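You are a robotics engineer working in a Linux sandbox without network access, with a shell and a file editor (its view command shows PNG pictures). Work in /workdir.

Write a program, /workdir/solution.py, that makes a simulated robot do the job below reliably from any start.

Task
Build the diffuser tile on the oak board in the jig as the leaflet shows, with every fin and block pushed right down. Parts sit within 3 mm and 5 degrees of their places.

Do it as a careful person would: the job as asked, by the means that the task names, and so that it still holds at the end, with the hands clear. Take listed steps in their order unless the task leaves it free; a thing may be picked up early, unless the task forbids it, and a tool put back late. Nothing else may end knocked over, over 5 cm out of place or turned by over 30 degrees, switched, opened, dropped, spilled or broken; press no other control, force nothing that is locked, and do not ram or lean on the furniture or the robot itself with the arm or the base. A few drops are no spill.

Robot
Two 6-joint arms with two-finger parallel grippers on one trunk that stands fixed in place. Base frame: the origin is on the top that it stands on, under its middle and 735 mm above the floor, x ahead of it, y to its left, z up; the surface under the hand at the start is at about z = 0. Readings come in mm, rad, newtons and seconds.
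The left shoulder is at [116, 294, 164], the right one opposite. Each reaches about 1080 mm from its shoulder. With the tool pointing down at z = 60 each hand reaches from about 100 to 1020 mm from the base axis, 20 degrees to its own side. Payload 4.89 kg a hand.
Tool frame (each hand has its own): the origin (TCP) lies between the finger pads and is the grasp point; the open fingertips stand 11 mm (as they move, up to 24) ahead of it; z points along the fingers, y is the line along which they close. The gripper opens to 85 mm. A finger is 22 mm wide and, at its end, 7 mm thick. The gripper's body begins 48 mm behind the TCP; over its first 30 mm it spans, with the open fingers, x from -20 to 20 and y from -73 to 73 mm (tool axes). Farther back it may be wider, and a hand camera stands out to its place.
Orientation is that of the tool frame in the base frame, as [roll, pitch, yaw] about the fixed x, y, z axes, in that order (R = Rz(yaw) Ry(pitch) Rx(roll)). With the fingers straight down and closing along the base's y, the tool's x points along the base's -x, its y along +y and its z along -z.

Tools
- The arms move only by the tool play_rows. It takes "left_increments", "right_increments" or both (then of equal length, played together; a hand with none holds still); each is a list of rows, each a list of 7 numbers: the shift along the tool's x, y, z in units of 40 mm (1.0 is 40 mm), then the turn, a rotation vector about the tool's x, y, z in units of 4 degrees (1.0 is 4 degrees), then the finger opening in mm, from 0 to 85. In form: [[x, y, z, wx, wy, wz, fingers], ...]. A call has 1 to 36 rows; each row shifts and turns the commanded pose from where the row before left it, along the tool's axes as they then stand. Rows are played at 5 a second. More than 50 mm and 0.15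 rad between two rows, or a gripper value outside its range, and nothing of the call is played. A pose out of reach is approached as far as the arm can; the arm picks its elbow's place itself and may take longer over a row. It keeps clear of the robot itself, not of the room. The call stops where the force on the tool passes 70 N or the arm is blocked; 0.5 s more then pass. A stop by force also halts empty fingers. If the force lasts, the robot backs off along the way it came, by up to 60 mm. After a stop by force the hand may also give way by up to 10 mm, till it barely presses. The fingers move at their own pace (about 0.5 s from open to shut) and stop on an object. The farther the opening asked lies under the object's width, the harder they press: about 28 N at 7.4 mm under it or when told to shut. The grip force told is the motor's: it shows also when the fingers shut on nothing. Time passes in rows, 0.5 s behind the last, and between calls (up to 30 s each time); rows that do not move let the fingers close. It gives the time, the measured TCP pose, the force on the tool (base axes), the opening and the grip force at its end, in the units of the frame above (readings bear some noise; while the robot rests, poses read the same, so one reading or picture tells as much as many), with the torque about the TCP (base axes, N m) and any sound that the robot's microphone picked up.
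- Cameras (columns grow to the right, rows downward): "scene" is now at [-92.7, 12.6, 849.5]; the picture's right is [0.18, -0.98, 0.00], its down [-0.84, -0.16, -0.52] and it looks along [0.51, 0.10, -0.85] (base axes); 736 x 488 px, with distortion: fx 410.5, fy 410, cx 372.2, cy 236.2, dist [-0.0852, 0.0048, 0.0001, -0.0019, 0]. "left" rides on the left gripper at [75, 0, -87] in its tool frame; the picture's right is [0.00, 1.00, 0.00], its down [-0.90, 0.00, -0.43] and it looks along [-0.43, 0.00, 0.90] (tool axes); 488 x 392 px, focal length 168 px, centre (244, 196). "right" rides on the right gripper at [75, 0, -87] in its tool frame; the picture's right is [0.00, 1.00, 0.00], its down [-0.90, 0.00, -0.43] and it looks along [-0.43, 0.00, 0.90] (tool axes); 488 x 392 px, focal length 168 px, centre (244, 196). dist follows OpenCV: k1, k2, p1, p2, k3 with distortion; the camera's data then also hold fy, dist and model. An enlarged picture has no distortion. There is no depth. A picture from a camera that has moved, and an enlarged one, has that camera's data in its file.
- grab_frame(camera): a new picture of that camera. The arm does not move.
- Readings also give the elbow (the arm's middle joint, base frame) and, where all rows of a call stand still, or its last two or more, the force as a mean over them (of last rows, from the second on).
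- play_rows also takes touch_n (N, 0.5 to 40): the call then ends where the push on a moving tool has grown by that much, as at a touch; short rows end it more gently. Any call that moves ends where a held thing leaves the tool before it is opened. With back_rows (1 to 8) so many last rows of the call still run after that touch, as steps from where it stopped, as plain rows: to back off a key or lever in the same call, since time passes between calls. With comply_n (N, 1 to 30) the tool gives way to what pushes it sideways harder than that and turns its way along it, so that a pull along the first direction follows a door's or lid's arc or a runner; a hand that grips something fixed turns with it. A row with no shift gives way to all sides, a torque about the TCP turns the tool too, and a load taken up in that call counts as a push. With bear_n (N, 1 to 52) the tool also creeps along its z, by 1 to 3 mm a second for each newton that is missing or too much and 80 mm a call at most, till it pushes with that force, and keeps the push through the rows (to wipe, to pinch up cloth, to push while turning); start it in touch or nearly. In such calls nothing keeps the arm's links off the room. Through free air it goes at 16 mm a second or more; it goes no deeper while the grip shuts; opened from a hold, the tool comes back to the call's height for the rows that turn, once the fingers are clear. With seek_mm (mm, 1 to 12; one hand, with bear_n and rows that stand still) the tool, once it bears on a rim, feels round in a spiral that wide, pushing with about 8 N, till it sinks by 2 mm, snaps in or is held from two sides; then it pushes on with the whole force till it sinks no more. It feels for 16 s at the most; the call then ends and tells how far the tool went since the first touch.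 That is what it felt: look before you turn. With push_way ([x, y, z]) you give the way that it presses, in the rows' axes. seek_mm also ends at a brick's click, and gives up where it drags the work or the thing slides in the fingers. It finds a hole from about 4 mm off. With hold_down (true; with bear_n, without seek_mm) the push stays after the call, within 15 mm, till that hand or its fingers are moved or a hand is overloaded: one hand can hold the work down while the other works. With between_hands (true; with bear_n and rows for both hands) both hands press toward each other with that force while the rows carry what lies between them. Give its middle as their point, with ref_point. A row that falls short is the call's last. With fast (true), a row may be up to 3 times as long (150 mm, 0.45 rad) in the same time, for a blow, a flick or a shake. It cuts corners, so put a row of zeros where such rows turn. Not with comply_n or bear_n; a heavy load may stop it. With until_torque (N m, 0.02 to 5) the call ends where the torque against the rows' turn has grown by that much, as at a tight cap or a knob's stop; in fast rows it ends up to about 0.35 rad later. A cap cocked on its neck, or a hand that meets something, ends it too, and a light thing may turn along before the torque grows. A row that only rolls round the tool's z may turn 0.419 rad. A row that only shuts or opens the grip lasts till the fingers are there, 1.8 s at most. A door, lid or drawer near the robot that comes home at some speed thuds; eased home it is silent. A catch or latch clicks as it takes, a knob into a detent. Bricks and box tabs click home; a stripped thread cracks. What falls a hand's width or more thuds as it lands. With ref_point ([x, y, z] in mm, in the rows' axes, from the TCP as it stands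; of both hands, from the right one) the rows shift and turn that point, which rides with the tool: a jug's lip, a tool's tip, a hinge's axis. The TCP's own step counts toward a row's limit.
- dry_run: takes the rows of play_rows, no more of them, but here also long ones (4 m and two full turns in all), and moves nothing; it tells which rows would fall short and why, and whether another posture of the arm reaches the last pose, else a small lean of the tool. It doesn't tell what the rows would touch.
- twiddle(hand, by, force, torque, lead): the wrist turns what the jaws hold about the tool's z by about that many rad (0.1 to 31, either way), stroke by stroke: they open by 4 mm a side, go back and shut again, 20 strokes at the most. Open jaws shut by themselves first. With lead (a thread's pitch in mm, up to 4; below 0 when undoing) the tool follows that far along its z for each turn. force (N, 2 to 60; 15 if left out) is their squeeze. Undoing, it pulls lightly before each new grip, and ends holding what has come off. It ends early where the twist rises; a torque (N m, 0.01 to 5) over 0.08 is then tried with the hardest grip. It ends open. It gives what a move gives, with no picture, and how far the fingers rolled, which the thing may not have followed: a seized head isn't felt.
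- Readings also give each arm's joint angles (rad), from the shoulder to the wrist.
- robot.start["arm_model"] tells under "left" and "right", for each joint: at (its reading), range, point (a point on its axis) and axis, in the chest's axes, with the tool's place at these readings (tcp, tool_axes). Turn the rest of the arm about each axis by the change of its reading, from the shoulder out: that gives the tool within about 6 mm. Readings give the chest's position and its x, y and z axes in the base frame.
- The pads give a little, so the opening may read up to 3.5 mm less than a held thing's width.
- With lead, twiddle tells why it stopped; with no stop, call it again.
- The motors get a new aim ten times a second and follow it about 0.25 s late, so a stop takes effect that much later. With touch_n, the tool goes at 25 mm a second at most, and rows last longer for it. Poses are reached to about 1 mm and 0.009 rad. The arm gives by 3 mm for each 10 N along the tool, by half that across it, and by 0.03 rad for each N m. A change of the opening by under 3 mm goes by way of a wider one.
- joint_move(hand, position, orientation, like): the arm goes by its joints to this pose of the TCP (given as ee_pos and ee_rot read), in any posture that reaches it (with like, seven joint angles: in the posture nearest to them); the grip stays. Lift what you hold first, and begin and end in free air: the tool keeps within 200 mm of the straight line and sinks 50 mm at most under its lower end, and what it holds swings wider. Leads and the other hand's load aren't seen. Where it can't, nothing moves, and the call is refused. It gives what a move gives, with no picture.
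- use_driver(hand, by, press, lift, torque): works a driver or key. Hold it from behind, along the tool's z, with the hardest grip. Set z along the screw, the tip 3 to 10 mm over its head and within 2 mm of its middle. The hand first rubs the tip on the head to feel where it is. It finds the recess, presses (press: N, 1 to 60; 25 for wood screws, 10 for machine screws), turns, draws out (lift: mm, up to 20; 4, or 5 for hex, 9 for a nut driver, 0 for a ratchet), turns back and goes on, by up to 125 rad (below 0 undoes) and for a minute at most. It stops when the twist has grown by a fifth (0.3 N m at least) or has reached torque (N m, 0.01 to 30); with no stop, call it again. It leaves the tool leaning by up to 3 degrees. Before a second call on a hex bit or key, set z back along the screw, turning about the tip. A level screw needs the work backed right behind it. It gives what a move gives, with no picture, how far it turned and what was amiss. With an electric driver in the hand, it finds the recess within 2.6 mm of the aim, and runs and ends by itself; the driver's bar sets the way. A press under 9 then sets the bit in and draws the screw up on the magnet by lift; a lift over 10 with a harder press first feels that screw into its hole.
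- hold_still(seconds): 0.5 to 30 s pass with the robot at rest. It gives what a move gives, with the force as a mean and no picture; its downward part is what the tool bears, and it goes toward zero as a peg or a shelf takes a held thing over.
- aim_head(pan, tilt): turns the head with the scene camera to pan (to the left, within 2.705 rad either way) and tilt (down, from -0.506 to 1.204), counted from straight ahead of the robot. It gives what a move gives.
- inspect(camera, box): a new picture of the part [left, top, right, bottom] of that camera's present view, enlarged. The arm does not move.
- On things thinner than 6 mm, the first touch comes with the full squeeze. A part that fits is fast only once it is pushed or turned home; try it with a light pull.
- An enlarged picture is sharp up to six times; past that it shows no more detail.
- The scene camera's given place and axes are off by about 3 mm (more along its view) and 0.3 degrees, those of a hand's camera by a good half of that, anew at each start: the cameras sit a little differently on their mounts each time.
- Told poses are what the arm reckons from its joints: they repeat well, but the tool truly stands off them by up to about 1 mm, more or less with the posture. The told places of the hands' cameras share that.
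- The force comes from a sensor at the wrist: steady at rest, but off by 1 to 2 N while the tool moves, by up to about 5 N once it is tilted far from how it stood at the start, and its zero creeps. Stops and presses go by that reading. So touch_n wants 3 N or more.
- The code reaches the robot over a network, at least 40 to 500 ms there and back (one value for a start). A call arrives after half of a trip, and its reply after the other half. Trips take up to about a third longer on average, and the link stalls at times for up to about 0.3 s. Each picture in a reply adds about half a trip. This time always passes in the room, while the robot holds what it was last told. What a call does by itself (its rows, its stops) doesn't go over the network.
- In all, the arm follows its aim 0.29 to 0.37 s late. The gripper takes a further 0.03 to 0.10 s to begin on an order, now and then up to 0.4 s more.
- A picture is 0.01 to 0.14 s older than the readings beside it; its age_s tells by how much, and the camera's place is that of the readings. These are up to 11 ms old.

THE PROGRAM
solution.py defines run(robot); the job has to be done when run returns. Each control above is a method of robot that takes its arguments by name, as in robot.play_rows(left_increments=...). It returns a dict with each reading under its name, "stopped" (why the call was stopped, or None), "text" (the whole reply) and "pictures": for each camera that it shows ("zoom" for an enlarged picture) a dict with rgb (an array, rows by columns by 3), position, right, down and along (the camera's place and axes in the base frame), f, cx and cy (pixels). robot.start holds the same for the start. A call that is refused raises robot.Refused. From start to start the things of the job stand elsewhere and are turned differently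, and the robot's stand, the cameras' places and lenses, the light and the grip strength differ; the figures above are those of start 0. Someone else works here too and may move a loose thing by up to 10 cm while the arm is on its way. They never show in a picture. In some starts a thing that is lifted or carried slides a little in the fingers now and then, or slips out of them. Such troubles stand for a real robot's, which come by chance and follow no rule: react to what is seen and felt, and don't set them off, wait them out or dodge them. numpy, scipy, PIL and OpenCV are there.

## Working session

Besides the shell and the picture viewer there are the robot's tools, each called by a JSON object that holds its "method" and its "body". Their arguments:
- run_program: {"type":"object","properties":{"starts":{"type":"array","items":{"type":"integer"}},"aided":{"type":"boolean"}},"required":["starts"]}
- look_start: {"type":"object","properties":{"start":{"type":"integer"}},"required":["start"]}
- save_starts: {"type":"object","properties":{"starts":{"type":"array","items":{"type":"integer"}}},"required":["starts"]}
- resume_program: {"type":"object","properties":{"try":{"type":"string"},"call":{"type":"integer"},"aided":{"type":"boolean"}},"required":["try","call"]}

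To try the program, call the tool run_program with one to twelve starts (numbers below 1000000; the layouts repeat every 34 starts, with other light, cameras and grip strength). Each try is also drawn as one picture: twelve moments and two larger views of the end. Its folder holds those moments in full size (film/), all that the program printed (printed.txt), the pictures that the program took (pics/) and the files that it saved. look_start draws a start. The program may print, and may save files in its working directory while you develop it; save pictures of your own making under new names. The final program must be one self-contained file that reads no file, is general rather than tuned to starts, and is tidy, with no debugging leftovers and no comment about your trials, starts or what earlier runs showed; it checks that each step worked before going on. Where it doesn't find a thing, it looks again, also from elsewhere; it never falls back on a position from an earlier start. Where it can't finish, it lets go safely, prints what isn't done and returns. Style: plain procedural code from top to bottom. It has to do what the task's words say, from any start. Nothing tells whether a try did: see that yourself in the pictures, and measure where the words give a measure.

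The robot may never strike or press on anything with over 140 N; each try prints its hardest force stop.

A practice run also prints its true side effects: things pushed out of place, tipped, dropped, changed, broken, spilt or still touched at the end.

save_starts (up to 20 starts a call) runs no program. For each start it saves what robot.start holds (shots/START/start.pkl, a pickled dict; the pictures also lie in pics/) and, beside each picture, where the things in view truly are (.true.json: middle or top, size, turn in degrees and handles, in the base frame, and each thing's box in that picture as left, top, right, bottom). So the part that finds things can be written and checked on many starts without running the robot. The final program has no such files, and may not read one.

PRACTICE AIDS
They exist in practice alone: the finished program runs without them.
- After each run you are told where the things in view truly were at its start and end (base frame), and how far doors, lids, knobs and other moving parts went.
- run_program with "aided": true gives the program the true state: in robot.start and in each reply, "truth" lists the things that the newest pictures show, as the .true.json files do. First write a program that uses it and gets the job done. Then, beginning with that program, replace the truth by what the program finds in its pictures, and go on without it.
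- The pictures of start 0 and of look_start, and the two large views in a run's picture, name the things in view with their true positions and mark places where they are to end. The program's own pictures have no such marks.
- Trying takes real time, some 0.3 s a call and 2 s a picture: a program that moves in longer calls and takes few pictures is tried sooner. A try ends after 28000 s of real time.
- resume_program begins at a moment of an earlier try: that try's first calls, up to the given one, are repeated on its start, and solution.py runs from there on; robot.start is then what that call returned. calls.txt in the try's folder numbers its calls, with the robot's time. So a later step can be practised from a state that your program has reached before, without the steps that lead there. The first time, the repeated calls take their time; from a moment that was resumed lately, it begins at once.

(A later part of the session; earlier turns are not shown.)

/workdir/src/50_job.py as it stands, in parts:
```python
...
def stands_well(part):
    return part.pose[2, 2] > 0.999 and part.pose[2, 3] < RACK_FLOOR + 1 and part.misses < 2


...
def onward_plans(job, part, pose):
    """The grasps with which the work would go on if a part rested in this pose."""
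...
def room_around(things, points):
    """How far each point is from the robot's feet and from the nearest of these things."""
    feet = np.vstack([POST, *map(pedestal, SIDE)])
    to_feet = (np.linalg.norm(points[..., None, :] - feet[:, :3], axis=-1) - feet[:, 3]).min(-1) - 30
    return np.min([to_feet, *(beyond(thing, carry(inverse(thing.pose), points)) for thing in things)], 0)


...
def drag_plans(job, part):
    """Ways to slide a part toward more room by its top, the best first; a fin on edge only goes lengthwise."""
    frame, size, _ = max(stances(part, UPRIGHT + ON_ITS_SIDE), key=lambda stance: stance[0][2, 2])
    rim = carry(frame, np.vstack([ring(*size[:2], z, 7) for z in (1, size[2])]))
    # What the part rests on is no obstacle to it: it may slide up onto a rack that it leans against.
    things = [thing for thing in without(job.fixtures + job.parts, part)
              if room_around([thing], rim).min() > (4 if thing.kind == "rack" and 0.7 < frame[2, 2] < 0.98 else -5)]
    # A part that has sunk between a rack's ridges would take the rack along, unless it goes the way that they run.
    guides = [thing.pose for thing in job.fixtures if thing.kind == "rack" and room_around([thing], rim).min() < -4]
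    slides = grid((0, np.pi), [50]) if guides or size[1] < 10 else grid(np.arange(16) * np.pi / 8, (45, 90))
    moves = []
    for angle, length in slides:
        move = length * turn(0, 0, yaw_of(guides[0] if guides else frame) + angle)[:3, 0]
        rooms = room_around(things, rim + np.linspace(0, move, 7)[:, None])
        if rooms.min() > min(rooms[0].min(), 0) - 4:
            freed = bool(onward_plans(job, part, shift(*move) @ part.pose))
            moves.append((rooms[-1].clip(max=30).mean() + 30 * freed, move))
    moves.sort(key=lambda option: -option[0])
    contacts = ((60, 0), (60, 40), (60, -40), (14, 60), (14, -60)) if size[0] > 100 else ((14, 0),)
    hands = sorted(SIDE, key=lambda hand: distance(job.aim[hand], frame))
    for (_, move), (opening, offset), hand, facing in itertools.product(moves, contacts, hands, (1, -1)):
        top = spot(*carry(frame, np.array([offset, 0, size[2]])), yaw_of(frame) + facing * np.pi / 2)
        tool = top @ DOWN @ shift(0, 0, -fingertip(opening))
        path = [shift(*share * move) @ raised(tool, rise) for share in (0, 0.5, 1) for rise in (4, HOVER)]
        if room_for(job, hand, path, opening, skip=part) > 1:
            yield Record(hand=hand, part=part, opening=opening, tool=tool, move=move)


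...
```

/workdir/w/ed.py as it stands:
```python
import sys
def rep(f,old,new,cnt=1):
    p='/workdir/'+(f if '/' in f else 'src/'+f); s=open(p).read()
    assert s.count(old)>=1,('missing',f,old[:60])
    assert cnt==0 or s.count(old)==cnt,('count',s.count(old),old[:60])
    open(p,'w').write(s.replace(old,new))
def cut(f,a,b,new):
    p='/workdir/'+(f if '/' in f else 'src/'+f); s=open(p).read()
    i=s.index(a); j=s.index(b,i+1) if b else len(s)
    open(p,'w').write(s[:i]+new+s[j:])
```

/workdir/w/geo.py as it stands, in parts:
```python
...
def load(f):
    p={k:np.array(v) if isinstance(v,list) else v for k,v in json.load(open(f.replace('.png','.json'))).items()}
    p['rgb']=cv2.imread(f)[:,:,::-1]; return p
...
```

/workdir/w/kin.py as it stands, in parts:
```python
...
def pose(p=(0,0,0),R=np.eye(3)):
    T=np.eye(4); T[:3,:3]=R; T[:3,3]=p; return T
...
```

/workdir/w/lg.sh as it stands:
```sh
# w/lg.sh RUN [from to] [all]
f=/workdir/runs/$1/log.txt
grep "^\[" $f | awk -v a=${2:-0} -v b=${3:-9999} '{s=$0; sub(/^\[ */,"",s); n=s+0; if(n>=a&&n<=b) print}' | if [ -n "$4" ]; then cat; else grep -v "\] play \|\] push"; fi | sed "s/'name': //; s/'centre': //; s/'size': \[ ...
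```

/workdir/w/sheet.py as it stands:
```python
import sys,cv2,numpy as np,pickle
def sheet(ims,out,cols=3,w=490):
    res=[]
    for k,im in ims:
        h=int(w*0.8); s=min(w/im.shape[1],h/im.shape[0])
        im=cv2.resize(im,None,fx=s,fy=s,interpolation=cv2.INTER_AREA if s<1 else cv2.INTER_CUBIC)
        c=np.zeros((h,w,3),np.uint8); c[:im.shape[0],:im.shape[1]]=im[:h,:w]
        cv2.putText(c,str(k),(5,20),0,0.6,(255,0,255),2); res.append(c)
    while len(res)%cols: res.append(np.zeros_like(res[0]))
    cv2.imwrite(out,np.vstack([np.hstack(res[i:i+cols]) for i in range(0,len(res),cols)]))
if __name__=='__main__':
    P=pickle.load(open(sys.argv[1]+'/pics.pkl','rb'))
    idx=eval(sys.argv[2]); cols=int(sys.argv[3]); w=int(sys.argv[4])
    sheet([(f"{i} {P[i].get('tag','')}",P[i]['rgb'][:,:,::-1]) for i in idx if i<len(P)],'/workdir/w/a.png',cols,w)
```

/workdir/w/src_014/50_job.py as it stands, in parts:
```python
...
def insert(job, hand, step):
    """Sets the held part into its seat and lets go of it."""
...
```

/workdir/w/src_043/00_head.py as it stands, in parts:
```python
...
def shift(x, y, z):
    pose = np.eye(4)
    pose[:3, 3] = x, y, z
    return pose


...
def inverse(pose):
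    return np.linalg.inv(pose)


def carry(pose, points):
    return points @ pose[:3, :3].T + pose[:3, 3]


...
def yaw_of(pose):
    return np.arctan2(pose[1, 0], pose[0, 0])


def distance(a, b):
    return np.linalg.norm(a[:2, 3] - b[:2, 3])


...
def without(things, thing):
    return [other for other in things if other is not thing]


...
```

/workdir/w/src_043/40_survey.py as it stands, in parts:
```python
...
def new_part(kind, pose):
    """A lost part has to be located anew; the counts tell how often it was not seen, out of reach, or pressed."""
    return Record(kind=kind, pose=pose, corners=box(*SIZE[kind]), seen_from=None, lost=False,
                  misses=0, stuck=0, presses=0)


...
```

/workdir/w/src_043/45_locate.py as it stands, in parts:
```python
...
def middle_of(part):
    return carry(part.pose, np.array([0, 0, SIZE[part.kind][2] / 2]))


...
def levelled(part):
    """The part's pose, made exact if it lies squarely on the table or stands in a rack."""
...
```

```bash
cd /workdir && cat src/00_head.py && sed -n '/^def beyond/,/^def /p' src/*.py && sh w/lg.sh 049_start7019 | tail -60; ls runs/049_start7019
```

```text
"""Builds the diffuser tile: birch fins, walnut fins, then the blocks row by row from the back.

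Lengths are in mm and angles in rad. A pose is a 4 x 4 matrix, in the base frame unless it is said otherwise.
The board's own x runs along its grooves to the right, and its y to the back, as the leaflet shows it.
A thing has a kind, a pose (the middle of its underside) and corners. The job record holds all that is known so far.
"""
import itertools
from types import SimpleNamespace as Record

import cv2
import numpy as np
from scipy.optimize import least_squares
from scipy.spatial.transform import Rotation

ROWS = {"back": ("teal", "yellow", "red"), "middle": ("yellow", "red", "teal"), "front": ("red", "teal", "yellow")}
SIZE = {"birch": (167, 6, 46), "walnut": (167, 6, 40),
        "yellow": (40, 40, 26), "teal": (40, 40, 46), "red": (40, 40, 64)}
FINS, BLOCKS = ("birch", "walnut"), ("yellow", "teal", "red")
PITCH, BOARD_TOP, LATTICE_TOP, GROOVE_DEPTH = 47, 18, 58, 6
RACK_PITCH, RACK_FLOOR, RACK_TOP = 36, 6, 16
LANES, RACK_LANES = (np.arange(4) - 1.5) * PITCH, (np.arange(4) - 1.5) * RACK_PITCH
# The room: a door stands just beyond the table's left end, at this x of the board; elsewhere an elbow may overhang it.
DOOR, TABLE_BEHIND, ROOM_BEHIND = -672, 190, 340


class Setback(Exception):
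    """A step did not work."""


# ---------------------------------------------------------------- geometry

DOWN = np.diag([-1.0, 1.0, -1.0, 1.0])


def shift(x, y, z):
    pose = np.eye(4)
    pose[:3, 3] = x, y, z
    return pose


def turn(x, y, z):
    pose = np.eye(4)
    pose[:3, :3] = Rotation.from_rotvec([x, y, z]).as_matrix()
    return pose


def raised(pose, by):
    return shift(0, 0, by) @ pose


def spot(x, y, z, yaw):
    return shift(x, y, z) @ turn(0, 0, yaw)


def inverse(pose):
    return np.linalg.inv(pose)


def carry(pose, points):
    return points @ pose[:3, :3].T + pose[:3, 3]


def twist(pose):
    return Rotation.from_matrix(pose[:3, :3]).as_rotvec()


def yaw_of(pose):
    return np.arctan2(pose[1, 0], pose[0, 0])


def distance(a, b):
    return np.linalg.norm(a[:2, 3] - b[:2, 3])


def between(a, b, share):
    step = inverse(a) @ b
    return a @ shift(*share * step[:3, 3]) @ turn(*share * twist(step))


def grid(*axes):
    return np.stack(np.meshgrid(*axes, indexing="ij"), -1).reshape(-1, len(axes)).astype(float)


def without(things, thing):
    return [other for other in things if other is not thing]


def box(length, width, height):
    """The corners of a box whose origin is the middle of its underside."""
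    return grid([-length / 2, length / 2], [-width / 2, width / 2], [0, height])


def beyond(thing, points):
    """How far points, given in a thing's own frame, lie outside it."""
    return (points @ WAYS.T - (thing.corners @ WAYS.T).max(0)).max(-1)


def clearance(job, hand, postures, opening, load=None, skip=None, berth=None):
[ 51  131.5] grasp l birch [167.   6.  46.] (798.2,145.8,55.9,178.6) tilt 0 open 28.0 gap 7 w 6.0 
[ 60  148.2] press_home birch fin 1 done
[ 63  151.8] look_closely #16 l b(799.3,181.6,6.0,-1.4) err[ 0.3 -0.4 -0. ] 1
[ 66  159.4] SHUT left 28.0 -> 0 w 6.0 (799.3,181.6,55.9,178.6) z [-0.0, 0.0, -1.0] y [0.02, 1.0, 0.0] [0.5, 0.0, 0.5]
[ 67  161.4] grasp l birch [167.   6.  46.] (799.3,181.6,55.9,178.6) tilt 0 open 28.0 gap 7 w 6.0 
[ 78  179.7] press_home birch fin 2 done
[ 80  182.3] look_closely #17 l b(800.3,217.8,6.0,-1.4) err[ 0.3 -0.2 -0. ] 1
[ 83  189.7] SHUT left 28.0 -> 0 w 6.0 (800.3,217.8,55.9,178.6) z [-0.0, -0.0, -1.0] y [0.02, 1.0, -0.0] [0.0, 0.4, 1.0]
[ 84  191.7] grasp l birch [167.   6.  46.] (800.3,217.8,55.9,178.6) tilt 0 open 28.0 gap 7 w 6.0 
[ 85  193.3] INJECT (805.5,219.5,127.6,-180.0)
[ 86  196.7] SETBACK in play the birch part slipped out of the fingers [('left', '(805.5,219.5,127.6,-180.0)', 0.0)]
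[ 96  210.6] fit_part #20 birch score 0.59 mid [806.3 212.4  22.7] yaw 179 tilt 61 TRUE ([806.0, 212.0, 22.0], 178.0, 60)
[ 98  221.8] look_closely #21 l b(801.1,253.9,6.0,-1.4) err[ 0.1 -0.1 -0. ] 1
[101  229.2] SHUT left 20.0 -> 0 w 6.0 (801.1,253.9,55.9,178.6) z [0.0, -0.0, -1.0] y [0.03, 1.0, -0.0] [0.3, 0.1, 0.5]
[102  231.3] grasp l birch [167.   6.  46.] (801.1,253.9,55.9,178.6) tilt 0 open 20.0 gap 2 w 6.0 
[112  248.6] press_home birch fin 3 done
[120  258.7] fit_part #24 birch score 0.56 mid [805.4 211.2  23.5] yaw 178 tilt 51 TRUE ([806.0, 211.0, 22.0], 178.0, 52)
[124  280.9] SHUT left 20.0 -> 0 w 6.0 (805.9,240.5,47.6,178.5) z [-0.01, -0.77, -0.63] y [0.03, 0.63, -0.77] [-1.7, -0.1, 0.8]
[125  282.9] grasp l birch [167.   6.  46.] (805.9,240.5,47.6,178.5) tilt 51 open 20.0 gap 3 w 6.0 RELAY
[126  287.3] SETBACK in play the birch part slipped out of the fingers [('left', '(611.7,276.9,122.2,93.2)', 0.0)]
[133  298.4] fit_part #27 birch score 0.57 mid [618.8 264.8  23.8] yaw 95 tilt 2 TRUE ([619.0, 264.0, 23.0], 95.0, 0)
[135  309.9] look_closely #28 l b(618.7,264.5,0.0,-84.5) err[-0.3  0.5  0. ] 0
[138  317.2] SHUT left 28.0 -> 0 w 6.0 (618.7,264.5,49.9,95.5) z [-0.0, -0.0, -1.0] y [1.0, 0.1, 0.0] [-0.1, 0.0, 0.5]
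[139  319.2] grasp l birch [167.   6.  46.] (618.7,264.5,49.9,95.5) tilt 0 open 28.0 gap 25 w 6.0 
[150  339.2] press_home birch fin 4 done
[152  343.2] look_closely #29 l w(414.8,154.1,6.0,-74.7) err[-0.2  0.1  0. ] 0
[155  350.6] SHUT left 28.0 -> 0 w 6.0 (414.8,154.1,49.9,105.3) z [-0.0, 0.0, -1.0] y [0.96, 0.26, -0.0] [0.1, -0.4, 0.5]
[156  352.6] grasp l walnut [167.   6.  40.] (414.8,154.1,49.9,105.3) tilt 0 open 28.0 gap 5 w 6.0 
[157  354.1] INJECT (419.6,160.9,119.5,109.4)
[158  357.5] SETBACK in play the walnut part slipped out of the fingers [('left', '(419.6,160.9,119.5,109.4)', 0.0)]
[166  367.8] fit_part #32 walnut score 0.69 mid [437.1 171.9  10.8] yaw 105 tilt 118 TRUE ([437.0, 171.0, 11.0], -75.0, 117)
[168  381.1] look_closely #33 l w(310.8,125.9,6.0,-74.7) err[-0.2 -0.1  0. ] 0
[171  388.1] SHUT left 28.0 -> 0 w 6.0 (310.8,125.9,49.9,105.3) z [-0.0, -0.0, -1.0] y [0.96, 0.26, -0.0] [-0.1, -0.2, 0.3]
[172  390.1] grasp l walnut [167.   6.  40.] (310.8,125.9,49.9,105.3) tilt 0 open 28.0 gap 9 w 6.0 
[183  411.1] press_home walnut fin 1 done
[189  421.2] fit_part #36 walnut score 0.67 mid [437.1 171.5  11.4] yaw -75 tilt 116 TRUE ([437.0, 171.0, 11.0], -75.0, 117)
[191  433.1] look_closely #37 l w(380.0,144.7,6.0,-74.8) err[-1.  -0.3  0. ] 0
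[194  440.0] SHUT left 28.0 -> 0 w 6.0 (380.0,144.7,49.9,105.2) z [0.0, -0.0, -1.0] y [0.97, 0.26, 0.0] [0.3, -0.3, -0.2]
[195  442.0] grasp l walnut [167.   6.  40.] (380.0,144.7,49.9,105.2) tilt 0 open 28.0 gap 5 w 6.0 
[204  459.9] press_home walnut fin 2 done
[212  470.3] fit_part #40 walnut score 0.72 mid [437.3 171.5  10.3] yaw -75 tilt 118 TRUE ([437.0, 171.0, 11.0], -75.0, 117)
[214  481.9] look_closely #41 l w(345.5,135.3,6.0,-74.7) err[-0.5  0.3  0. ] 0
[217  488.7] SHUT left 28.0 -> 0 w 6.0 (345.5,135.3,49.9,105.3) z [0.0, -0.0, -1.0] y [0.96, 0.26, -0.0] [0.2, -0.6, 0.6]
[218  490.7] grasp l walnut [167.   6.  40.] (345.5,135.3,49.9,105.3) tilt 0 open 28.0 gap 9 w 6.0 
[228  510.0] press_home walnut fin 3 done
[234  518.2] fit_part #44 walnut score 0.70 mid [437.2 171.8  10.9] yaw -75 tilt 118 TRUE ([437.0, 171.0, 11.0], -75.0, 117)
[241  537.6] fit_part #47 walnut score 0.69 mid [437.4 171.5  11.2] yaw -75 tilt 118 TRUE ([437.0, 171.0, 11.0], -75.0, 117)
[246  564.2] make_room w(349.1,111.8,20.5,-74.8) err[ -9.8 -17.6   0.2] -15
[254  577.1] fit_part #50 walnut score 0.48 mid [376.4 134.1  12.1] yaw 120 tilt 116 TRUE ([376.0, 134.0, 11.0], -60.0, 117)
[257  599.3] make_room w(360.8,125.1,20.8,120.0) err[-36.6  37.1   9.1] 2
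[265  609.6] fit_part #53 walnut score 0.53 mid [413.3  97.7   5.5] yaw -61 tilt 87 TRUE ([413.0, 97.0, 3.0], -62.0, 90)
[271  633.8] SHUT left 62.0 -> 28.0 w 40.0 (436.2,55.9,23.2,118.3) z [0.01, -0.0, -1.0] y [0.88, 0.47, 0.0] [0.4, -0.4, -0.3]
[272  635.8] grasp l walnut [167.  40.   6.] (436.2,55.9,23.2,118.3) tilt 0 open 62.0 gap 7 w 40.0 RELAY
[277  655.7] SHUT right 28 -> 0 w 6.0 (425.1,-27.3,371.1,151.4) z [0.34, 0.62, -0.71] y [0.34, 0.62, 0.71] [-1.8, 0.1, 0.2]
[286  681.2] set_down r (490.4,284.8,43.9,-158.5)
[286  681.2] hand_over from left 
[290  691.2] look_closely #54 l w(490.2,284.4,0.0,21.7) err[ 0.2 -0.6  0. ] -0
[293  698.7] SHUT left 28.0 -> 0 w 6.0 (490.2,284.4,43.9,-158.3) z [-0.0, 0.0, -1.0] y [-0.37, 0.93, 0.0] [0.1, -0.2, 0.1]
[294  700.8] grasp l walnut [167.   6.  40.] (490.2,284.4,43.9,-158.3) tilt 0 open 28.0 gap 19 w 6.0 
[304  721.5] press_home walnut fin 4 done
calls.txt
film
film.png
log.txt
pics
pics.pkl
printed.txt
racks.pkl
solution.py
states.pkl
```

```bash
cd /workdir && cat w/off.py && cat > w/t72.py <<'EOF'
exec(open('/workdir/w/off.py').read())
S,F=pickle.load(open('/workdir/runs/049_start7019/states.pkl','rb'))
print(len(F),[ (f['index'],f['pose'][:3,3].round()) for f in F])
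f=F[7] if len(F)>7 else F[-1]
for k,f in enumerate(F):
    job=pickle.loads(f['state']); p=job.parts[f['index']]
    print(k,p.kind,middle_of(new_part(p.kind,f['pose'])).round(),len(job.parts))
job=pickle.loads(F[7]['state'])
print('board',job.board[:3,3],np.degrees(yaw_of(job.board)))
for t in job.fixtures: print(t.kind,t.pose[:3,3].round(),round(np.degrees(yaw_of(t.pose))),t.corners.max(0))
for t in job.parts: print(t.kind,t.pose[:3,3].round(),round(np.degrees(yaw_of(t.pose))))
EOF
python3 w/t72.py; ls runs/049_start7019/pics | tail -30
```

```text
import sys,pickle,glob,time
src=''.join(open(f).read() for f in sorted(glob.glob('/workdir/src/*.py')))
exec(compile(src,'src','exec'))
sys.path.insert(0,'/workdir/w')
from sheet import sheet
np.set_printoptions(precision=1,suppress=True,linewidth=170)
COL=np.array([[0,0,0],[90,90,90],[160,90,40],[255,255,255],[60,130,190],[0,255,255],[160,200,0],[0,0,255],[255,0,255]],np.uint8)
class Fake:
    def grab_frame(s,camera): return {'pictures':{camera:s.p}}
    def inspect(s,camera,box): return {'pictures':{'zoom':s.p}}
def newjob():
    return Record(robot=Fake(),tints={h:[] for h in SIDE},mount={h:MOUNT for h in SIDE},opening={h:85 for h in SIDE},load={h:None for h in SIDE},fixtures=[],parts=[],aim={},failures=[],searches=0,boards={},room_behind=TABLE_BEHIND)
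def view_of(job,p):
    job.robot.p=p; job.reading=p['r']; job.aim={h:tool_pose(p['r'],h) for h in SIDE}
    return look(job,p['hand'],None if p['f']<170 else (0,0,1,1))
def draw(im,v,pts,c):
    for u in project(v,pts): 
        if abs(u).max()<5000: cv2.circle(im,(int(u[0]*8),int(u[1]*8)),8,c,-1,cv2.LINE_AA,3)
def truths(P):
    T={}
    for p in P:
        for t in p.get('truth') or []: T[(t['name'],*np.round(np.array(t['centre'])/8))]=t
    return list(T.values())
def load_run(run):
    P=pickle.load(open(glob.glob(f'/workdir/runs/{run}*/pics.pkl')[0],'rb'))
    for p in P: p['rgb']=cv2.imdecode(p['rgb'],1)[:,:,::-1].copy()
    return P
def view2(p):
    job=newjob(); job.mount[p['hand']]=p['mount']; job.tints[p['hand']]=[p['tint']]*9
    return view_of(job,p)
10 [(0, array([806., 192.,  11.])), (0, array([805., 193.,   9.])), (0, array([619., 266.,   1.])), (0, array([420., 167.,  20.])), (0, array([420., 167.,  20.])), (0, array([420., 167.,  20.])), (0, array([420., 167.,  20.])), (0, array([420., 167.,  20.])), (0, array([361., 125.,  21.])), (0, array([396.,  88.,   4.]))]
0 birch [806. 212.  23.] 15
1 birch [805. 211.  24.] 14
2 birch [619. 265.  24.] 14
3 walnut [437. 172.  11.] 13
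4 walnut [437. 172.  11.] 12
5 walnut [437. 171.  10.] 11
6 walnut [437. 172.  11.] 10
7 walnut [437. 172.  11.] 10
8 walnut [376. 134.  12.] 10
9 walnut [413.  98.   5.] 10
board [580.6  74.9   0. ] -179.9673838067288
leaflet [ 871. -174.    0.] 175 [222. 109. 277.]
leaflet [ 253. -168.    0.] 0 [222. 109. 277.]
board [581.  75.   0.] -180 [95. 95. 18.]
door [1453.   75. -100.] -180 [ 200. 2000. 2000.]
jig [671. 165.   0.] -180 [20. 20. 10.]
jig [671. -15.   0.] -180 [20. 20. 10.]
jig [491. 165.   0.] -180 [20. 20. 10.]
jig [491. -15.   0.] -180 [20. 20. 10.]
rack [802. 200.   0.] -2 [62. 64. 16.]
rack [364. 141.   0.] 106 [62. 64. 16.]
birch [581.   4.  12.] -180 [83.5  3.  46. ]
birch [581.  51.  12.] -180 [83.5  3.  46. ]
birch [581.  98.  12.] -180 [83.5  3.  46. ]
birch [581. 145.  12.] -180 [83.5  3.  46. ]
walnut [651.  75.  18.] -90 [83.5  3.  40. ]
walnut [604.  75.  18.] -90 [83.5  3.  40. ]
walnut [557.  75.  18.] -90 [83.5  3.  40. ]
walnut [420. 167.  20.] -75
yellow [875.  61.   0.] 15
yellow [196. 345.   0.] 60
yellow [950.  38.   0.] 7
teal [348. 269.   0.] -3
teal [242.  82.   0.] 10
teal [136.  20.   0.] 19
red [152. 146.   0.] -4
red [238.  -3.   0.] 100
red [1028.   25.    0.] 60
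270_zoom.json
270_zoom.png
272_zoom.json
272_zoom.png
274_zoom.json
274_zoom.png
276_zoom.json
276_zoom.png
278_zoom.json
278_zoom.png
282_zoom.json
282_zoom.png
292_zoom.json
292_zoom.png
294_zoom.json
294_zoom.png
296_zoom.json
296_zoom.png
304_zoom.json
304_zoom.png
306_zoom.json
306_zoom.png
308_zoom.json
308_zoom.png
335_zoom.json
335_zoom.png
356_zoom.json
356_zoom.png
359_zoom.json
359_zoom.png
```

```bash
cd /workdir && cp -r src w/src_049 && python3 - <<'EOF'
import sys; sys.path.insert(0,'/workdir/w')
from ed import rep
rep('/workdir/src/50_job.py','''    # What the part rests on is no obstacle to it: it may slide up onto a rack that it leans against.
    things = [thing for thing in without(job.fixtures + job.parts, part)
              if room_around([thing], rim).min() > (4 if thing.kind == "rack" and 0.7 < frame[2, 2] < 0.98 else -5)]
''','''    things = [thing for thing in without(job.fixtures + job.parts, part) if room_around([thing], rim).min() > -5]
''')
EOF
cat > w/t73.py <<'EOF'
exec(open('/workdir/w/off.py').read())
import os
views=pickle.load(open('/workdir/w/st228.pkl','rb')).views
for d in sorted(glob.glob('/workdir/runs/04[5-9]_start*')):
    if not os.path.exists(d+'/states.pkl'): continue
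    if 'make_room' not in open(d+'/log.txt').read(): continue
    S,F=pickle.load(open(d+'/states.pkl','rb')); last=None
    for k,f in enumerate(F):
        job=pickle.loads(f['state']); p=job.parts[f['index']]
        if f['pose'] is None: continue
        p.pose,p.lost=f['pose'],False; p.pose=levelled(p)
        if stands_well(p): continue
        if last is not None and np.abs(last-middle_of(p)).max()<3: continue
        last=middle_of(p)
        n=len(onward_plans(job,p,p.pose))
        if n: continue
        t=time.time(); plan=next(drag_plans(job,p),None)
        racks=[r for r in job.fixtures if r.kind=='rack']; r=min(racks,key=lambda r:distance(r.pose,p.pose))
        print(d[-13:],k,p.kind,'in rack frame',carry(inverse(r.pose),middle_of(p)),'tilt',round(np.degrees(np.arccos(p.pose[2,2]))),'plan',plan and (plan.hand,plan.opening,inverse(r.pose)[:3,:3]@plan.move, len(onward_plans(job,p,shift(*plan.move)@p.pose))),'%.1fs'%(time.time()-t))
EOF
time python3 w/t73.py; grep -l make_room runs/*/log.txt
```

```text
/047_start220 0 birch in rack frame [ 0.5 38.3 26.5] tilt 61 plan ('left', 60, array([63.2, 64.1,  0. ]), 24) 2.8s
/047_start220 16 birch in rack frame [121.5 115.8  15.3] tilt 78 plan ('left', 60, array([81. , 39.2,  0. ]), 46) 5.1s
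049_start7012 0 birch in rack frame [ 4.7 71.1 15.2] tilt 56 plan ('left', 60, array([-41.5,  17.3,   0. ]), 0) 0.9s
049_start7012 4 birch in rack frame [-24.4  91.2   3. ] tilt 90 plan ('left', 60, array([-90. ,   0.3,   0. ]), 4) 0.5s
049_start7012 7 walnut in rack frame [ -0.5 -77.1  10.9] tilt 61 plan ('left', 60, array([-90. ,   0.2,   0. ]), 0) 2.0s
049_start7015 0 birch in rack frame [ -5.5 -91.5   3. ] tilt 90 plan ('left', 60, array([-32.1, -31.5,   0. ]), 40) 1.5s
049_start7015 6 walnut in rack frame [-9.   9.5 19. ] tilt 90 plan ('left', 60, array([90. , -0.3,  0. ]), 10) 2.4s
049_start7017 0 birch in rack frame [-1.  46.7 23.1] tilt 51 plan ('left', 60, array([50., -0.,  0.]), 3) 0.2s
049_start7017 8 walnut in rack frame [-9.4 -6.  16.3] tilt 107 plan ('left', 60, array([50.,  0.,  0.]), 16) 0.5s
049_start7019 0 birch in rack frame [ 3.5 12.8 22.7] tilt 61 plan ('left', 60, array([50., -0.,  0.]), 3) 0.2s
049_start7019 3 walnut in rack frame [ 10.2 -78.5  10.8] tilt 118 plan ('left', 60, array([90. , -0.6,  0. ]), 0) 1.1s
049_start7019 8 walnut in rack frame [-9.9 -9.8 12.1] tilt 116 plan ('left', 60, array([-50.,  -0.,   0.]), 8) 0.2s
runs/037_start6046/log.txt
runs/038_start6019/log.txt
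runs/038_start6022/log.txt
runs/038_start6026/log.txt
runs/038_start6049/log.txt
runs/039_start6019/log.txt
runs/040_start5008/log.txt
runs/040_start6032/log.txt
runs/040_start6036/log.txt
runs/047_start220/log.txt
runs/049_start7012/log.txt
runs/049_start7015/log.txt
runs/049_start7017/log.txt
runs/049_start7019/log.txtTraceback (most recent call last):
  File "<stdin>", line 3, in <module>
  File "/workdir/w/ed.py", line 3, in rep
    p='/workdir/'+(f if '/' in f else 'src/'+f); s=open(p).read()
                                                   ~~~~^^^
FileNotFoundError: [Errno 2] No such file or directory: '/workdir//workdir/src/50_job.py'

real	0m20.841s
user	0m20.119s
sys	0m0.868s
```

```bash
cd /workdir && sed -i 's/p.pose,p.lost=f\[.pose.\],False; p.pose=levelled(p)/p.pose,p.lost=f["pose"],False; p.pose=levelled(p); p.stuck=2/; s/04\[5-9\]_start/0[34][0-9]_start/' w/t73.py && sed -i 's/^    S,F=pickle.load(open(d+.\/states.pkl.,.rb.)); last=None/    try: S,F=pickle.load(open(d+"\/states.pkl","rb")); last=None\n    except Exception as e: print(d,"skip",e); continue/' w/t73.py && sed -i 's/^        job=pickle.loads(f\[.state.\]); p=job.parts\[f\[.index.\]\]/        job=pickle.loads(f["state"]); p=job.parts[f["index"]]; job.room_behind=getattr(job,"room_behind",190)/' w/t73.py && (timeout 250 python3 w/t73.py > w/a.txt 2>&1; python3 - <<'EOF'
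import sys; sys.path.insert(0,'/workdir/w')
from ed import rep
rep('50_job.py','''    # What the part rests on is no obstacle to it: it may slide up onto a rack that it leans against.
    things = [thing for thing in without(job.fixtures + job.parts, part)
              if room_around([thing], rim).min() > (4 if thing.kind == "rack" and 0.7 < frame[2, 2] < 0.98 else -5)]
''','''    things = [thing for thing in without(job.fixtures + job.parts, part) if room_around([thing], rim).min() > -5]
''')
EOF
timeout 250 python3 w/t73.py > w/o2.txt 2>&1; cat w/a.txt; echo; cat w/o2.txt)
```

```text
037_start6046 0 birch in rack frame [-3.3  5.3 25.4] tilt 32 plan None 0.1s
037_start6046 2 birch in rack frame [-6.5  6.4 25. ] tilt 31 plan ('left', 14, array([50., -0.,  0.]), 0) 0.1s
037_start6046 3 birch in rack frame [-6.5  5.9 22. ] tilt 33 plan ('left', 14, array([50., -0.,  0.]), 0) 0.1s
037_start6046 4 birch in rack frame [29.6  7.2 26.5] tilt 30 plan ('left', 14, array([50., -0.,  0.]), 0) 0.1s
038_start6019 0 birch in rack frame [34.1 72.4 14.8] tilt 118 plan ('left', 60, array([-44.9,  -2.3,   0. ]), 0) 2.4s
038_start6019 3 birch in rack frame [34.4 73.1 15.3] tilt 117 plan ('left', 60, array([  3.5, -89.9,   0. ]), 5) 2.1s
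038_start6019 6 birch in rack frame [-2.  71.9 13.2] tilt 112 plan ('left', 60, array([  2.4, -44.9,   0. ]), 1) 6.6s
038_start6019 7 birch in rack frame [37.6 73.5 12.6] tilt 114 plan ('left', 60, array([-30.1, -33.4,   0. ]), 7) 5.8s
038_start6019 8 birch in rack frame [ 3.5 69.7 12. ] tilt 113 plan ('left', 60, array([  0.8, -45. ,   0. ]), 5) 6.4s
038_start6019 10 birch in rack frame [27.1 71.3  6.6] tilt 97 plan None 0.3s
038_start6019 13 birch in rack frame [18.9 41.7 33.4] tilt 166 plan ('left', 60, array([-50.,   0.,   0.]), 0) 0.0s
038_start6019 15 birch in rack frame [26.  65.5 17.9] tilt 92 plan ('left', 60, array([  4.9, -89.9,   0. ]), 28) 1.6s
038_start6019 18 birch in rack frame [  67.6 -191.7   32.9] tilt 177 plan ('left', 60, array([ 88.7, -15.1,   0. ]), 0) 0.2s
038_start6019 20 birch in rack frame [26.9 61.2 19.1] tilt 100 plan ('left', 60, array([  6.4, -89.8,   0. ]), 80) 3.0s
038_start6019 22 birch in rack frame [26.8 64.3 16.3] tilt 103 plan ('left', 60, array([-29. , -85.2,   0. ]), 12) 4.8s
038_start6019 24 birch in rack frame [25.8 60.3 19.6] tilt 106 plan ('left', 60, array([-40.7, -19.2,   0. ]), 8) 0.9s
038_start6019 25 birch in rack frame [26.7 65.3 17.1] tilt 97 plan ('left', 60, array([  4.2, -89.9,   0. ]), 78) 4.0s
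038_start6019 27 birch in rack frame [25.9 62.7 17.7] tilt 106 plan ('left', 60, array([-28.6, -85.3,   0. ]), 13) 3.8s
038_start6019 30 birch in rack frame [25.5 61.3 18.1] tilt 104 plan ('left', 60, array([-30.5, -84.7,   0. ]), 17) 3.3s
038_start6019 31 birch in rack frame [26.7 64.8 16.7] tilt 100 plan ('left', 60, array([  5.6, -89.8,   0. ]), 56) 4.7s
038_start6019 33 birch in rack frame [27.  63.3 17.2] tilt 104 plan ('left', 60, array([-29. , -85.2,   0. ]), 15) 3.3s
038_start6019 34 birch in rack frame [26.9 66.3 17. ] tilt 96 plan ('left', 60, array([  4. , -89.9,   0. ]), 84) 5.0s
038_start6019 36 birch in rack frame [26.1 61.7 18.2] tilt 105 plan ('left', 60, array([-29.1, -85.2,   0. ]), 17) 3.4s
038_start6019 39 birch in rack frame [26.1 61.7 18.2] tilt 102 plan ('left', 60, array([-32. , -84.1,   0. ]), 20) 3.4s
038_start6019 40 birch in rack frame [27.3 65.3 14.6] tilt 95 plan ('left', 60, array([  7. , -89.7,   0. ]), 9) 1.8s
038_start6019 45 birch in rack frame [26.4 63.9 16.8] tilt 98 plan ('left', 60, array([  3.6, -89.9,   0. ]), 70) 3.4s
038_start6019 47 birch in rack frame [20.  27.9 51.9] tilt 145 plan ('left', 60, array([ 18.4, -88.1,   0. ]), 0) 0.1s
038_start6019 48 birch in rack frame [25.2 63.  18.4] tilt 98 plan ('left', 60, array([  4.2, -89.9,   0. ]), 85) 3.4s
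038_start6019 49 birch in rack frame [26.9 65.2 14.5] tilt 92 plan ('left', 60, array([-29.6, -85. ,   0. ]), 6) 1.5s
038_start6019 51 birch in rack frame [26.3 62.9 17.5] tilt 102 plan ('left', 60, array([-29.1, -85.2,   0. ]), 18) 3.5s
038_start6019 54 birch in rack frame [  67.3 -191.5   29. ] tilt 180 plan ('left', 60, array([ 88.8, -14.8,   0. ]), 0) 0.2s
038_start6019 55 birch in rack frame [31.7 -1.1 10.9] tilt 89 plan ('left', 60, array([50.,  0.,  0.]), 1) 0.3s
038_start6019 57 birch in rack frame [25.6 62.  17.5] tilt 97 plan ('left', 60, array([  6.5, -89.8,   0. ]), 84) 3.2s
038_start6019 58 birch in rack frame [26.6 65.9 16.9] tilt 98 plan ('left', 60, array([-40.5, -19.7,   0. ]), 9) 4.5s
038_start6019 60 birch in rack frame [25.8 61.6 19.2] tilt 105 plan ('left', 60, array([-29.2, -85.1,   0. ]), 24) 3.5s
038_start6019 61 birch in rack frame [26.3 64.7 15. ] tilt 93 plan ('left', 60, array([-29.7, -85. ,   0. ]), 2) 1.5s
038_start6019 64 birch in rack frame [26.7 65.1 14.7] tilt 90 plan ('left', 60, array([-30.4, -84.7,   0. ]), 24) 1.5s
038_start6019 65 birch in rack frame [26.7 61.9 18.6] tilt 100 plan ('left', 60, array([  7. , -89.7,   0. ]), 78) 3.1s
038_start6019 67 birch in rack frame [27.2 65.  15.8] tilt 96 plan ('left', 60, array([-40.5, -19.7,   0. ]), 11) 5.0s
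038_start6022 4 walnut in rack frame [ -3.5 -94.2  12.1] tilt 60 plan ('right', 60, array([78.2, 44.6,  0. ]), 0) 1.4s
038_start6022 6 walnut in rack frame [ 72.6 -85.   12.2] tilt 58 plan ('right', 60, array([44.6,  6.2,  0. ]), 0) 0.5s
038_start6022 7 walnut in rack frame [115.4 -77.5  11.5] tilt 58 plan ('right', 60, array([44.6,  6.1,  0. ]), 0) 0.4s
038_start6026 0 birch in rack frame [193.2 156.6   9.1] tilt 106 plan ('left', 60, array([-89.6,  -8.9,   0. ]), 0) 5.3s
038_start6026 2 birch in rack frame [115.9 148.7   8.5] tilt 107 plan ('left', 60, array([-89.5,  -9.6,   0. ]), 0) 5.9s
038_start6026 3 birch in rack frame [ 39.4 139.9   3. ] tilt 90 plan ('left', 14, array([-27.2, -35.8,   0. ]), 16) 2.2s
040_start5008 0 birch in rack frame [ -3.4 -38.3  27.1] tilt 61 plan ('left', 60, array([ 17.3, -41.5,   0. ]), 31) 2.8s
040_start5008 6 birch in rack frame [ -1.5 -43.5  27.6] tilt 64 plan ('left', 60, array([ 17.2, -41.6,   0. ]), 32) 2.8s
040_start5008 9 birch in rack frame [ -1.3 -14.6  33.7] tilt 3 plan ('left', 60, array([-50.,  -0.,   0.]), 0) 0.0s
040_start6032 7 walnut in rack frame [ -42.1 -107.3    7.3] tilt 105 plan ('left', 60, array([90. ,  1.9,  0. ]), 72) 3.0s
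040_start6036 0 walnut in rack frame [ -47.9 -151.4   42.3] tilt 178 plan None 2.0s
040_start6036 4 red in rack frame [-180.    19.2   20. ] tilt 90 plan None 14.0s
040_start6036 13 red in rack frame [-179.9   18.8   24.4] tilt 89 plan None 13.3s
/047_start220 0 birch in rack frame [ 0.5 38.3 26.5] tilt 61 plan ('left', 60, array([63.2, 64.1,  0. ]), 24) 2.7s
049_start7012 0 birch in rack frame [ 4.7 71.1 15.2] tilt 56 plan ('left', 60, array([-41.5,  17.3,   0. ]), 0) 1.0s
049_start7012 4 birch in rack frame [-24.4  91.2   3. ] tilt 90 plan ('left', 60, array([-90. ,   0.3,   0. ]), 4) 0.5s
049_start7012 7 walnut in rack frame [ -0.5 -77.1  10.9] tilt 61 plan ('left', 60, array([-90. ,   0.2,   0. ]), 0) 2.2s
049_start7015 0 birch in rack frame [ -5.5 -91.5   3. ] tilt 90 plan ('left', 60, array([-32.1, -31.5,   0. ]), 40) 1.7s
049_start7015 6 walnut in rack frame [-9.   9.5 19. ] tilt 90 plan ('left', 60, array([90. , -0.3,  0. ]), 10) 2.7s
049_start7017 0 birch in rack frame [-1.  46.7 23.1] tilt 51 plan ('left', 60, array([50., -0.,  0.]), 3) 0.3s
049_start7017 8 walnut in rack frame [-9.4 -6.  16.3] tilt 107 plan ('left', 60, array([50.,  0.,  0.]), 16) 0.5s
049_start7019 0 birch in rack frame [ 3.5 12.8 22.7] tilt 61 plan ('left', 60, array([50., -0.,  0.]), 3) 0.3s
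049_start7019 3 walnut in rack frame [ 10.2 -78.5  10.8] tilt 118 plan ('left', 60, array([90. , -0.6,  0. ]), 0) 1.3s
049_start7019 8 walnut in rack frame [-9.9 -9.8 12.1] tilt 116 plan ('left', 60, array([-50.,  -0.,   0.]), 8) 0.2s

037_start6046 0 birch in rack frame [-3.3  5.3 25.4] tilt 32 plan None 0.2s
037_start6046 2 birch in rack frame [-6.5  6.4 25. ] tilt 31 plan ('left', 14, array([50., -0.,  0.]), 0) 0.1s
037_start6046 3 birch in rack frame [-6.5  5.9 22. ] tilt 33 plan ('left', 14, array([50., -0.,  0.]), 0) 0.1s
037_start6046 4 birch in rack frame [29.6  7.2 26.5] tilt 30 plan ('left', 14, array([50., -0.,  0.]), 0) 0.1s
038_start6019 0 birch in rack frame [34.1 72.4 14.8] tilt 118 plan ('left', 60, array([-44.9,  -2.3,   0. ]), 0) 2.3s
038_start6019 3 birch in rack frame [34.4 73.1 15.3] tilt 117 plan ('left', 60, array([-45. ,  -1.8,   0. ]), 0) 2.6s
038_start6019 6 birch in rack frame [-2.  71.9 13.2] tilt 112 plan ('left', 60, array([44.9,  2.4,  0. ]), 0) 5.5s
038_start6019 7 birch in rack frame [37.6 73.5 12.6] tilt 114 plan ('left', 60, array([-30.1, -33.4,   0. ]), 7) 5.1s
038_start6019 8 birch in rack frame [ 3.5 69.7 12. ] tilt 113 plan None 4.6s
038_start6019 10 birch in rack frame [27.1 71.3  6.6] tilt 97 plan None 0.3s
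038_start6019 13 birch in rack frame [18.9 41.7 33.4] tilt 166 plan ('left', 60, array([-50.,   0.,   0.]), 0) 0.0s
038_start6019 15 birch in rack frame [26.  65.5 17.9] tilt 92 plan ('left', 60, array([  4.9, -89.9,   0. ]), 28) 1.7s
038_start6019 18 birch in rack frame [  67.6 -191.7   32.9] tilt 177 plan ('left', 60, array([ 88.7, -15.1,   0. ]), 0) 0.2s
038_start6019 20 birch in rack frame [26.9 61.2 19.1] tilt 100 plan ('left', 60, array([  6.4, -89.8,   0. ]), 80) 3.2s
038_start6019 22 birch in rack frame [26.8 64.3 16.3] tilt 103 plan ('left', 60, array([  5.8, -89.8,   0. ]), 47) 5.1s
038_start6019 24 birch in rack frame [25.8 60.3 19.6] tilt 106 plan ('left', 60, array([-40.7, -19.2,   0. ]), 8) 0.9s
038_start6019 25 birch in rack frame [26.7 65.3 17.1] tilt 97 plan ('left', 60, array([  4.2, -89.9,   0. ]), 78) 4.3s
038_start6019 27 birch in rack frame [25.9 62.7 17.7] tilt 106 plan ('left', 60, array([  6.3, -89.8,   0. ]), 49) 4.0s
038_start6019 30 birch in rack frame [25.5 61.3 18.1] tilt 104 plan ('left', 60, array([-40.7, -19.2,   0. ]), 8) 0.9s
038_start6019 31 birch in rack frame [26.7 64.8 16.7] tilt 100 plan ('left', 60, array([  5.6, -89.8,   0. ]), 56) 4.8s
038_start6019 33 birch in rack frame [27.  63.3 17.2] tilt 104 plan ('left', 60, array([  5.8, -89.8,   0. ]), 53) 3.4s
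038_start6019 34 birch in rack frame [26.9 66.3 17. ] tilt 96 plan ('left', 60, array([  4. , -89.9,   0. ]), 84) 5.2s
038_start6019 36 birch in rack frame [26.1 61.7 18.2] tilt 105 plan ('left', 60, array([-40.4, -19.8,   0. ]), 8) 1.7s
038_start6019 39 birch in rack frame [26.1 61.7 18.2] tilt 102 plan ('left', 60, array([-32. , -84.1,   0. ]), 20) 3.2s
038_start6019 40 birch in rack frame [27.3 65.3 14.6] tilt 95 plan ('left', 60, array([  7. , -89.7,   0. ]), 9) 1.9s
038_start6019 45 birch in rack frame [26.4 63.9 16.8] tilt 98 plan ('left', 60, array([  3.6, -89.9,   0. ]), 70) 3.4s
038_start6019 47 birch in rack frame [20.  27.9 51.9] tilt 145 plan ('left', 60, array([ 18.4, -88.1,   0. ]), 0) 0.1s
038_start6019 48 birch in rack frame [25.2 63.  18.4] tilt 98 plan ('left', 60, array([  4.2, -89.9,   0. ]), 85) 3.5s
038_start6019 49 birch in rack frame [26.9 65.2 14.5] tilt 92 plan ('left', 60, array([-29.6, -85. ,   0. ]), 6) 1.5s
038_start6019 51 birch in rack frame [26.3 62.9 17.5] tilt 102 plan ('left', 60, array([  5.7, -89.8,   0. ]), 62) 2.6s
038_start6019 54 birch in rack frame [  67.3 -191.5   29. ] tilt 180 plan ('left', 60, array([ 88.8, -14.8,   0. ]), 0) 0.2s
038_start6019 55 birch in rack frame [31.7 -1.1 10.9] tilt 89 plan ('left', 60, array([50.,  0.,  0.]), 1) 0.3s
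038_start6019 57 birch in rack frame [25.6 62.  17.5] tilt 97 plan ('left', 60, array([  6.5, -89.8,   0. ]), 84) 3.3s
038_start6019 58 birch in rack frame [26.6 65.9 16.9] tilt 98 plan ('left', 60, array([-40.5, -19.7,   0. ]), 9) 4.5s
038_start6019 60 birch in rack frame [25.8 61.6 19.2] tilt 105 plan ('left', 60, array([-40.4, -19.8,   0. ]), 8) 1.7s
038_start6019 61 birch in rack frame [26.3 64.7 15. ] tilt 93 plan ('left', 60, array([-29.7, -85. ,   0. ]), 2) 1.5s
038_start6019 64 birch in rack frame [26.7 65.1 14.7] tilt 90 plan ('left', 60, array([-30.4, -84.7,   0. ]), 24) 1.5s
038_start6019 65 birch in rack frame [26.7 61.9 18.6] tilt 100 plan ('left', 60, array([  7. , -89.7,   0. ]), 78) 3.2s
038_start6019 67 birch in rack frame [27.2 65.  15.8] tilt 96 plan ('left', 60, array([-40.5, -19.7,   0. ]), 11) 4.9s
038_start6022 4 walnut in rack frame [ -3.5 -94.2  12.1] tilt 60 plan ('right', 60, array([89.3, 11.3,  0. ]), 0) 0.4s
038_start6022 6 walnut in rack frame [ 72.6 -85.   12.2] tilt 58 plan ('right', 60, array([44.6,  6.2,  0. ]), 0) 0.5s
038_start6022 7 walnut in rack frame [115.4 -77.5  11.5] tilt 58 plan ('right', 60, array([44.6,  6.1,  0. ]), 0) 0.4s
038_start6026 0 birch in rack frame [193.2 156.6   9.1] tilt 106 plan ('left', 60, array([-89.6,  -8.9,   0. ]), 0) 5.3s
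038_start6026 2 birch in rack frame [115.9 148.7   8.5] tilt 107 plan ('left', 60, array([-89.5,  -9.6,   0. ]), 0) 5.8s
038_start6026 3 birch in rack frame [ 39.4 139.9   3. ] tilt 90 plan ('left', 14, array([-27.2, -35.8,   0. ]), 16) 2.2s
040_start5008 0 birch in rack frame [ -3.4 -38.3  27.1] tilt 61 plan ('left', 60, array([ 63.8, -63.5,   0. ]), 16) 2.8s
040_start5008 6 birch in rack frame [ -1.5 -43.5  27.6] tilt 64 plan ('left', 60, array([ 63.6, -63.6,   0. ]), 20) 2.6s
040_start5008 9 birch in rack frame [ -1.3 -14.6  33.7] tilt 3 plan ('left', 60, array([-50.,  -0.,   0.]), 0) 0.0s
040_start6032 7 walnut in rack frame [ -42.1 -107.3    7.3] tilt 105 plan ('left', 60, array([90. ,  1.9,  0. ]), 72) 2.7s
040_start6036 0 walnut in rack frame [ -47.9 -151.4   42.3] tilt 178 plan None 2.0s
040_start6036 4 red in rack frame [-180.    19.2   20. ] tilt 90 plan None 14.0s
040_start6036 13 red in rack frame [-179.9   18.8   24.4] tilt 89 plan None 12.8s
/047_start220 0 birch in rack frame [ 0.5 38.3 26.5] tilt 61 plan ('left', 60, array([33.8, 83.4,  0. ]), 24) 2.7s
049_start7012 0 birch in rack frame [ 4.7 71.1 15.2] tilt 56 plan ('left', 60, array([-41.5,  17.3,   0. ]), 0) 1.1s
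049_start7012 4 birch in rack frame [-24.4  91.2   3. ] tilt 90 plan ('left', 60, array([-90. ,   0.3,   0. ]), 4) 0.5s
049_start7012 7 walnut in rack frame [ -0.5 -77.1  10.9] tilt 61 plan ('left', 60, array([ 31.8, -31.9,   0. ]), 0) 1.4s
049_start7015 0 birch in rack frame [ -5.5 -91.5   3. ] tilt 90 plan ('left', 60, array([-32.1, -31.5,   0. ]), 40) 1.7s
049_start7015 6 walnut in rack frame [-9.   9.5 19. ] tilt 90 plan ('left', 60, array([90. , -0.3,  0. ]), 10) 2.6s
049_start7017 0 birch in rack frame [-1.  46.7 23.1] tilt 51 plan ('left', 60, array([50., -0.,  0.]), 3) 0.3s
049_start7017 8 walnut in rack frame [-9.4 -6.  16.3] tilt 107 plan ('left', 60, array([50.,  0.,  0.]), 16) 0.5s
049_start7019 0 birch in rack frame [ 3.5 12.8 22.7] tilt 61 plan ('left', 60, array([50., -0.,  0.]), 3) 0.3s
049_start7019 3 walnut in rack frame [ 10.2 -78.5  10.8] tilt 118 plan ('left', 60, array([90. , -0.6,  0. ]), 0) 0.6s
049_start7019 8 walnut in rack frame [-9.9 -9.8 12.1] tilt 116 plan ('left', 60, array([-50.,  -0.,   0.]), 8) 0.2s
```

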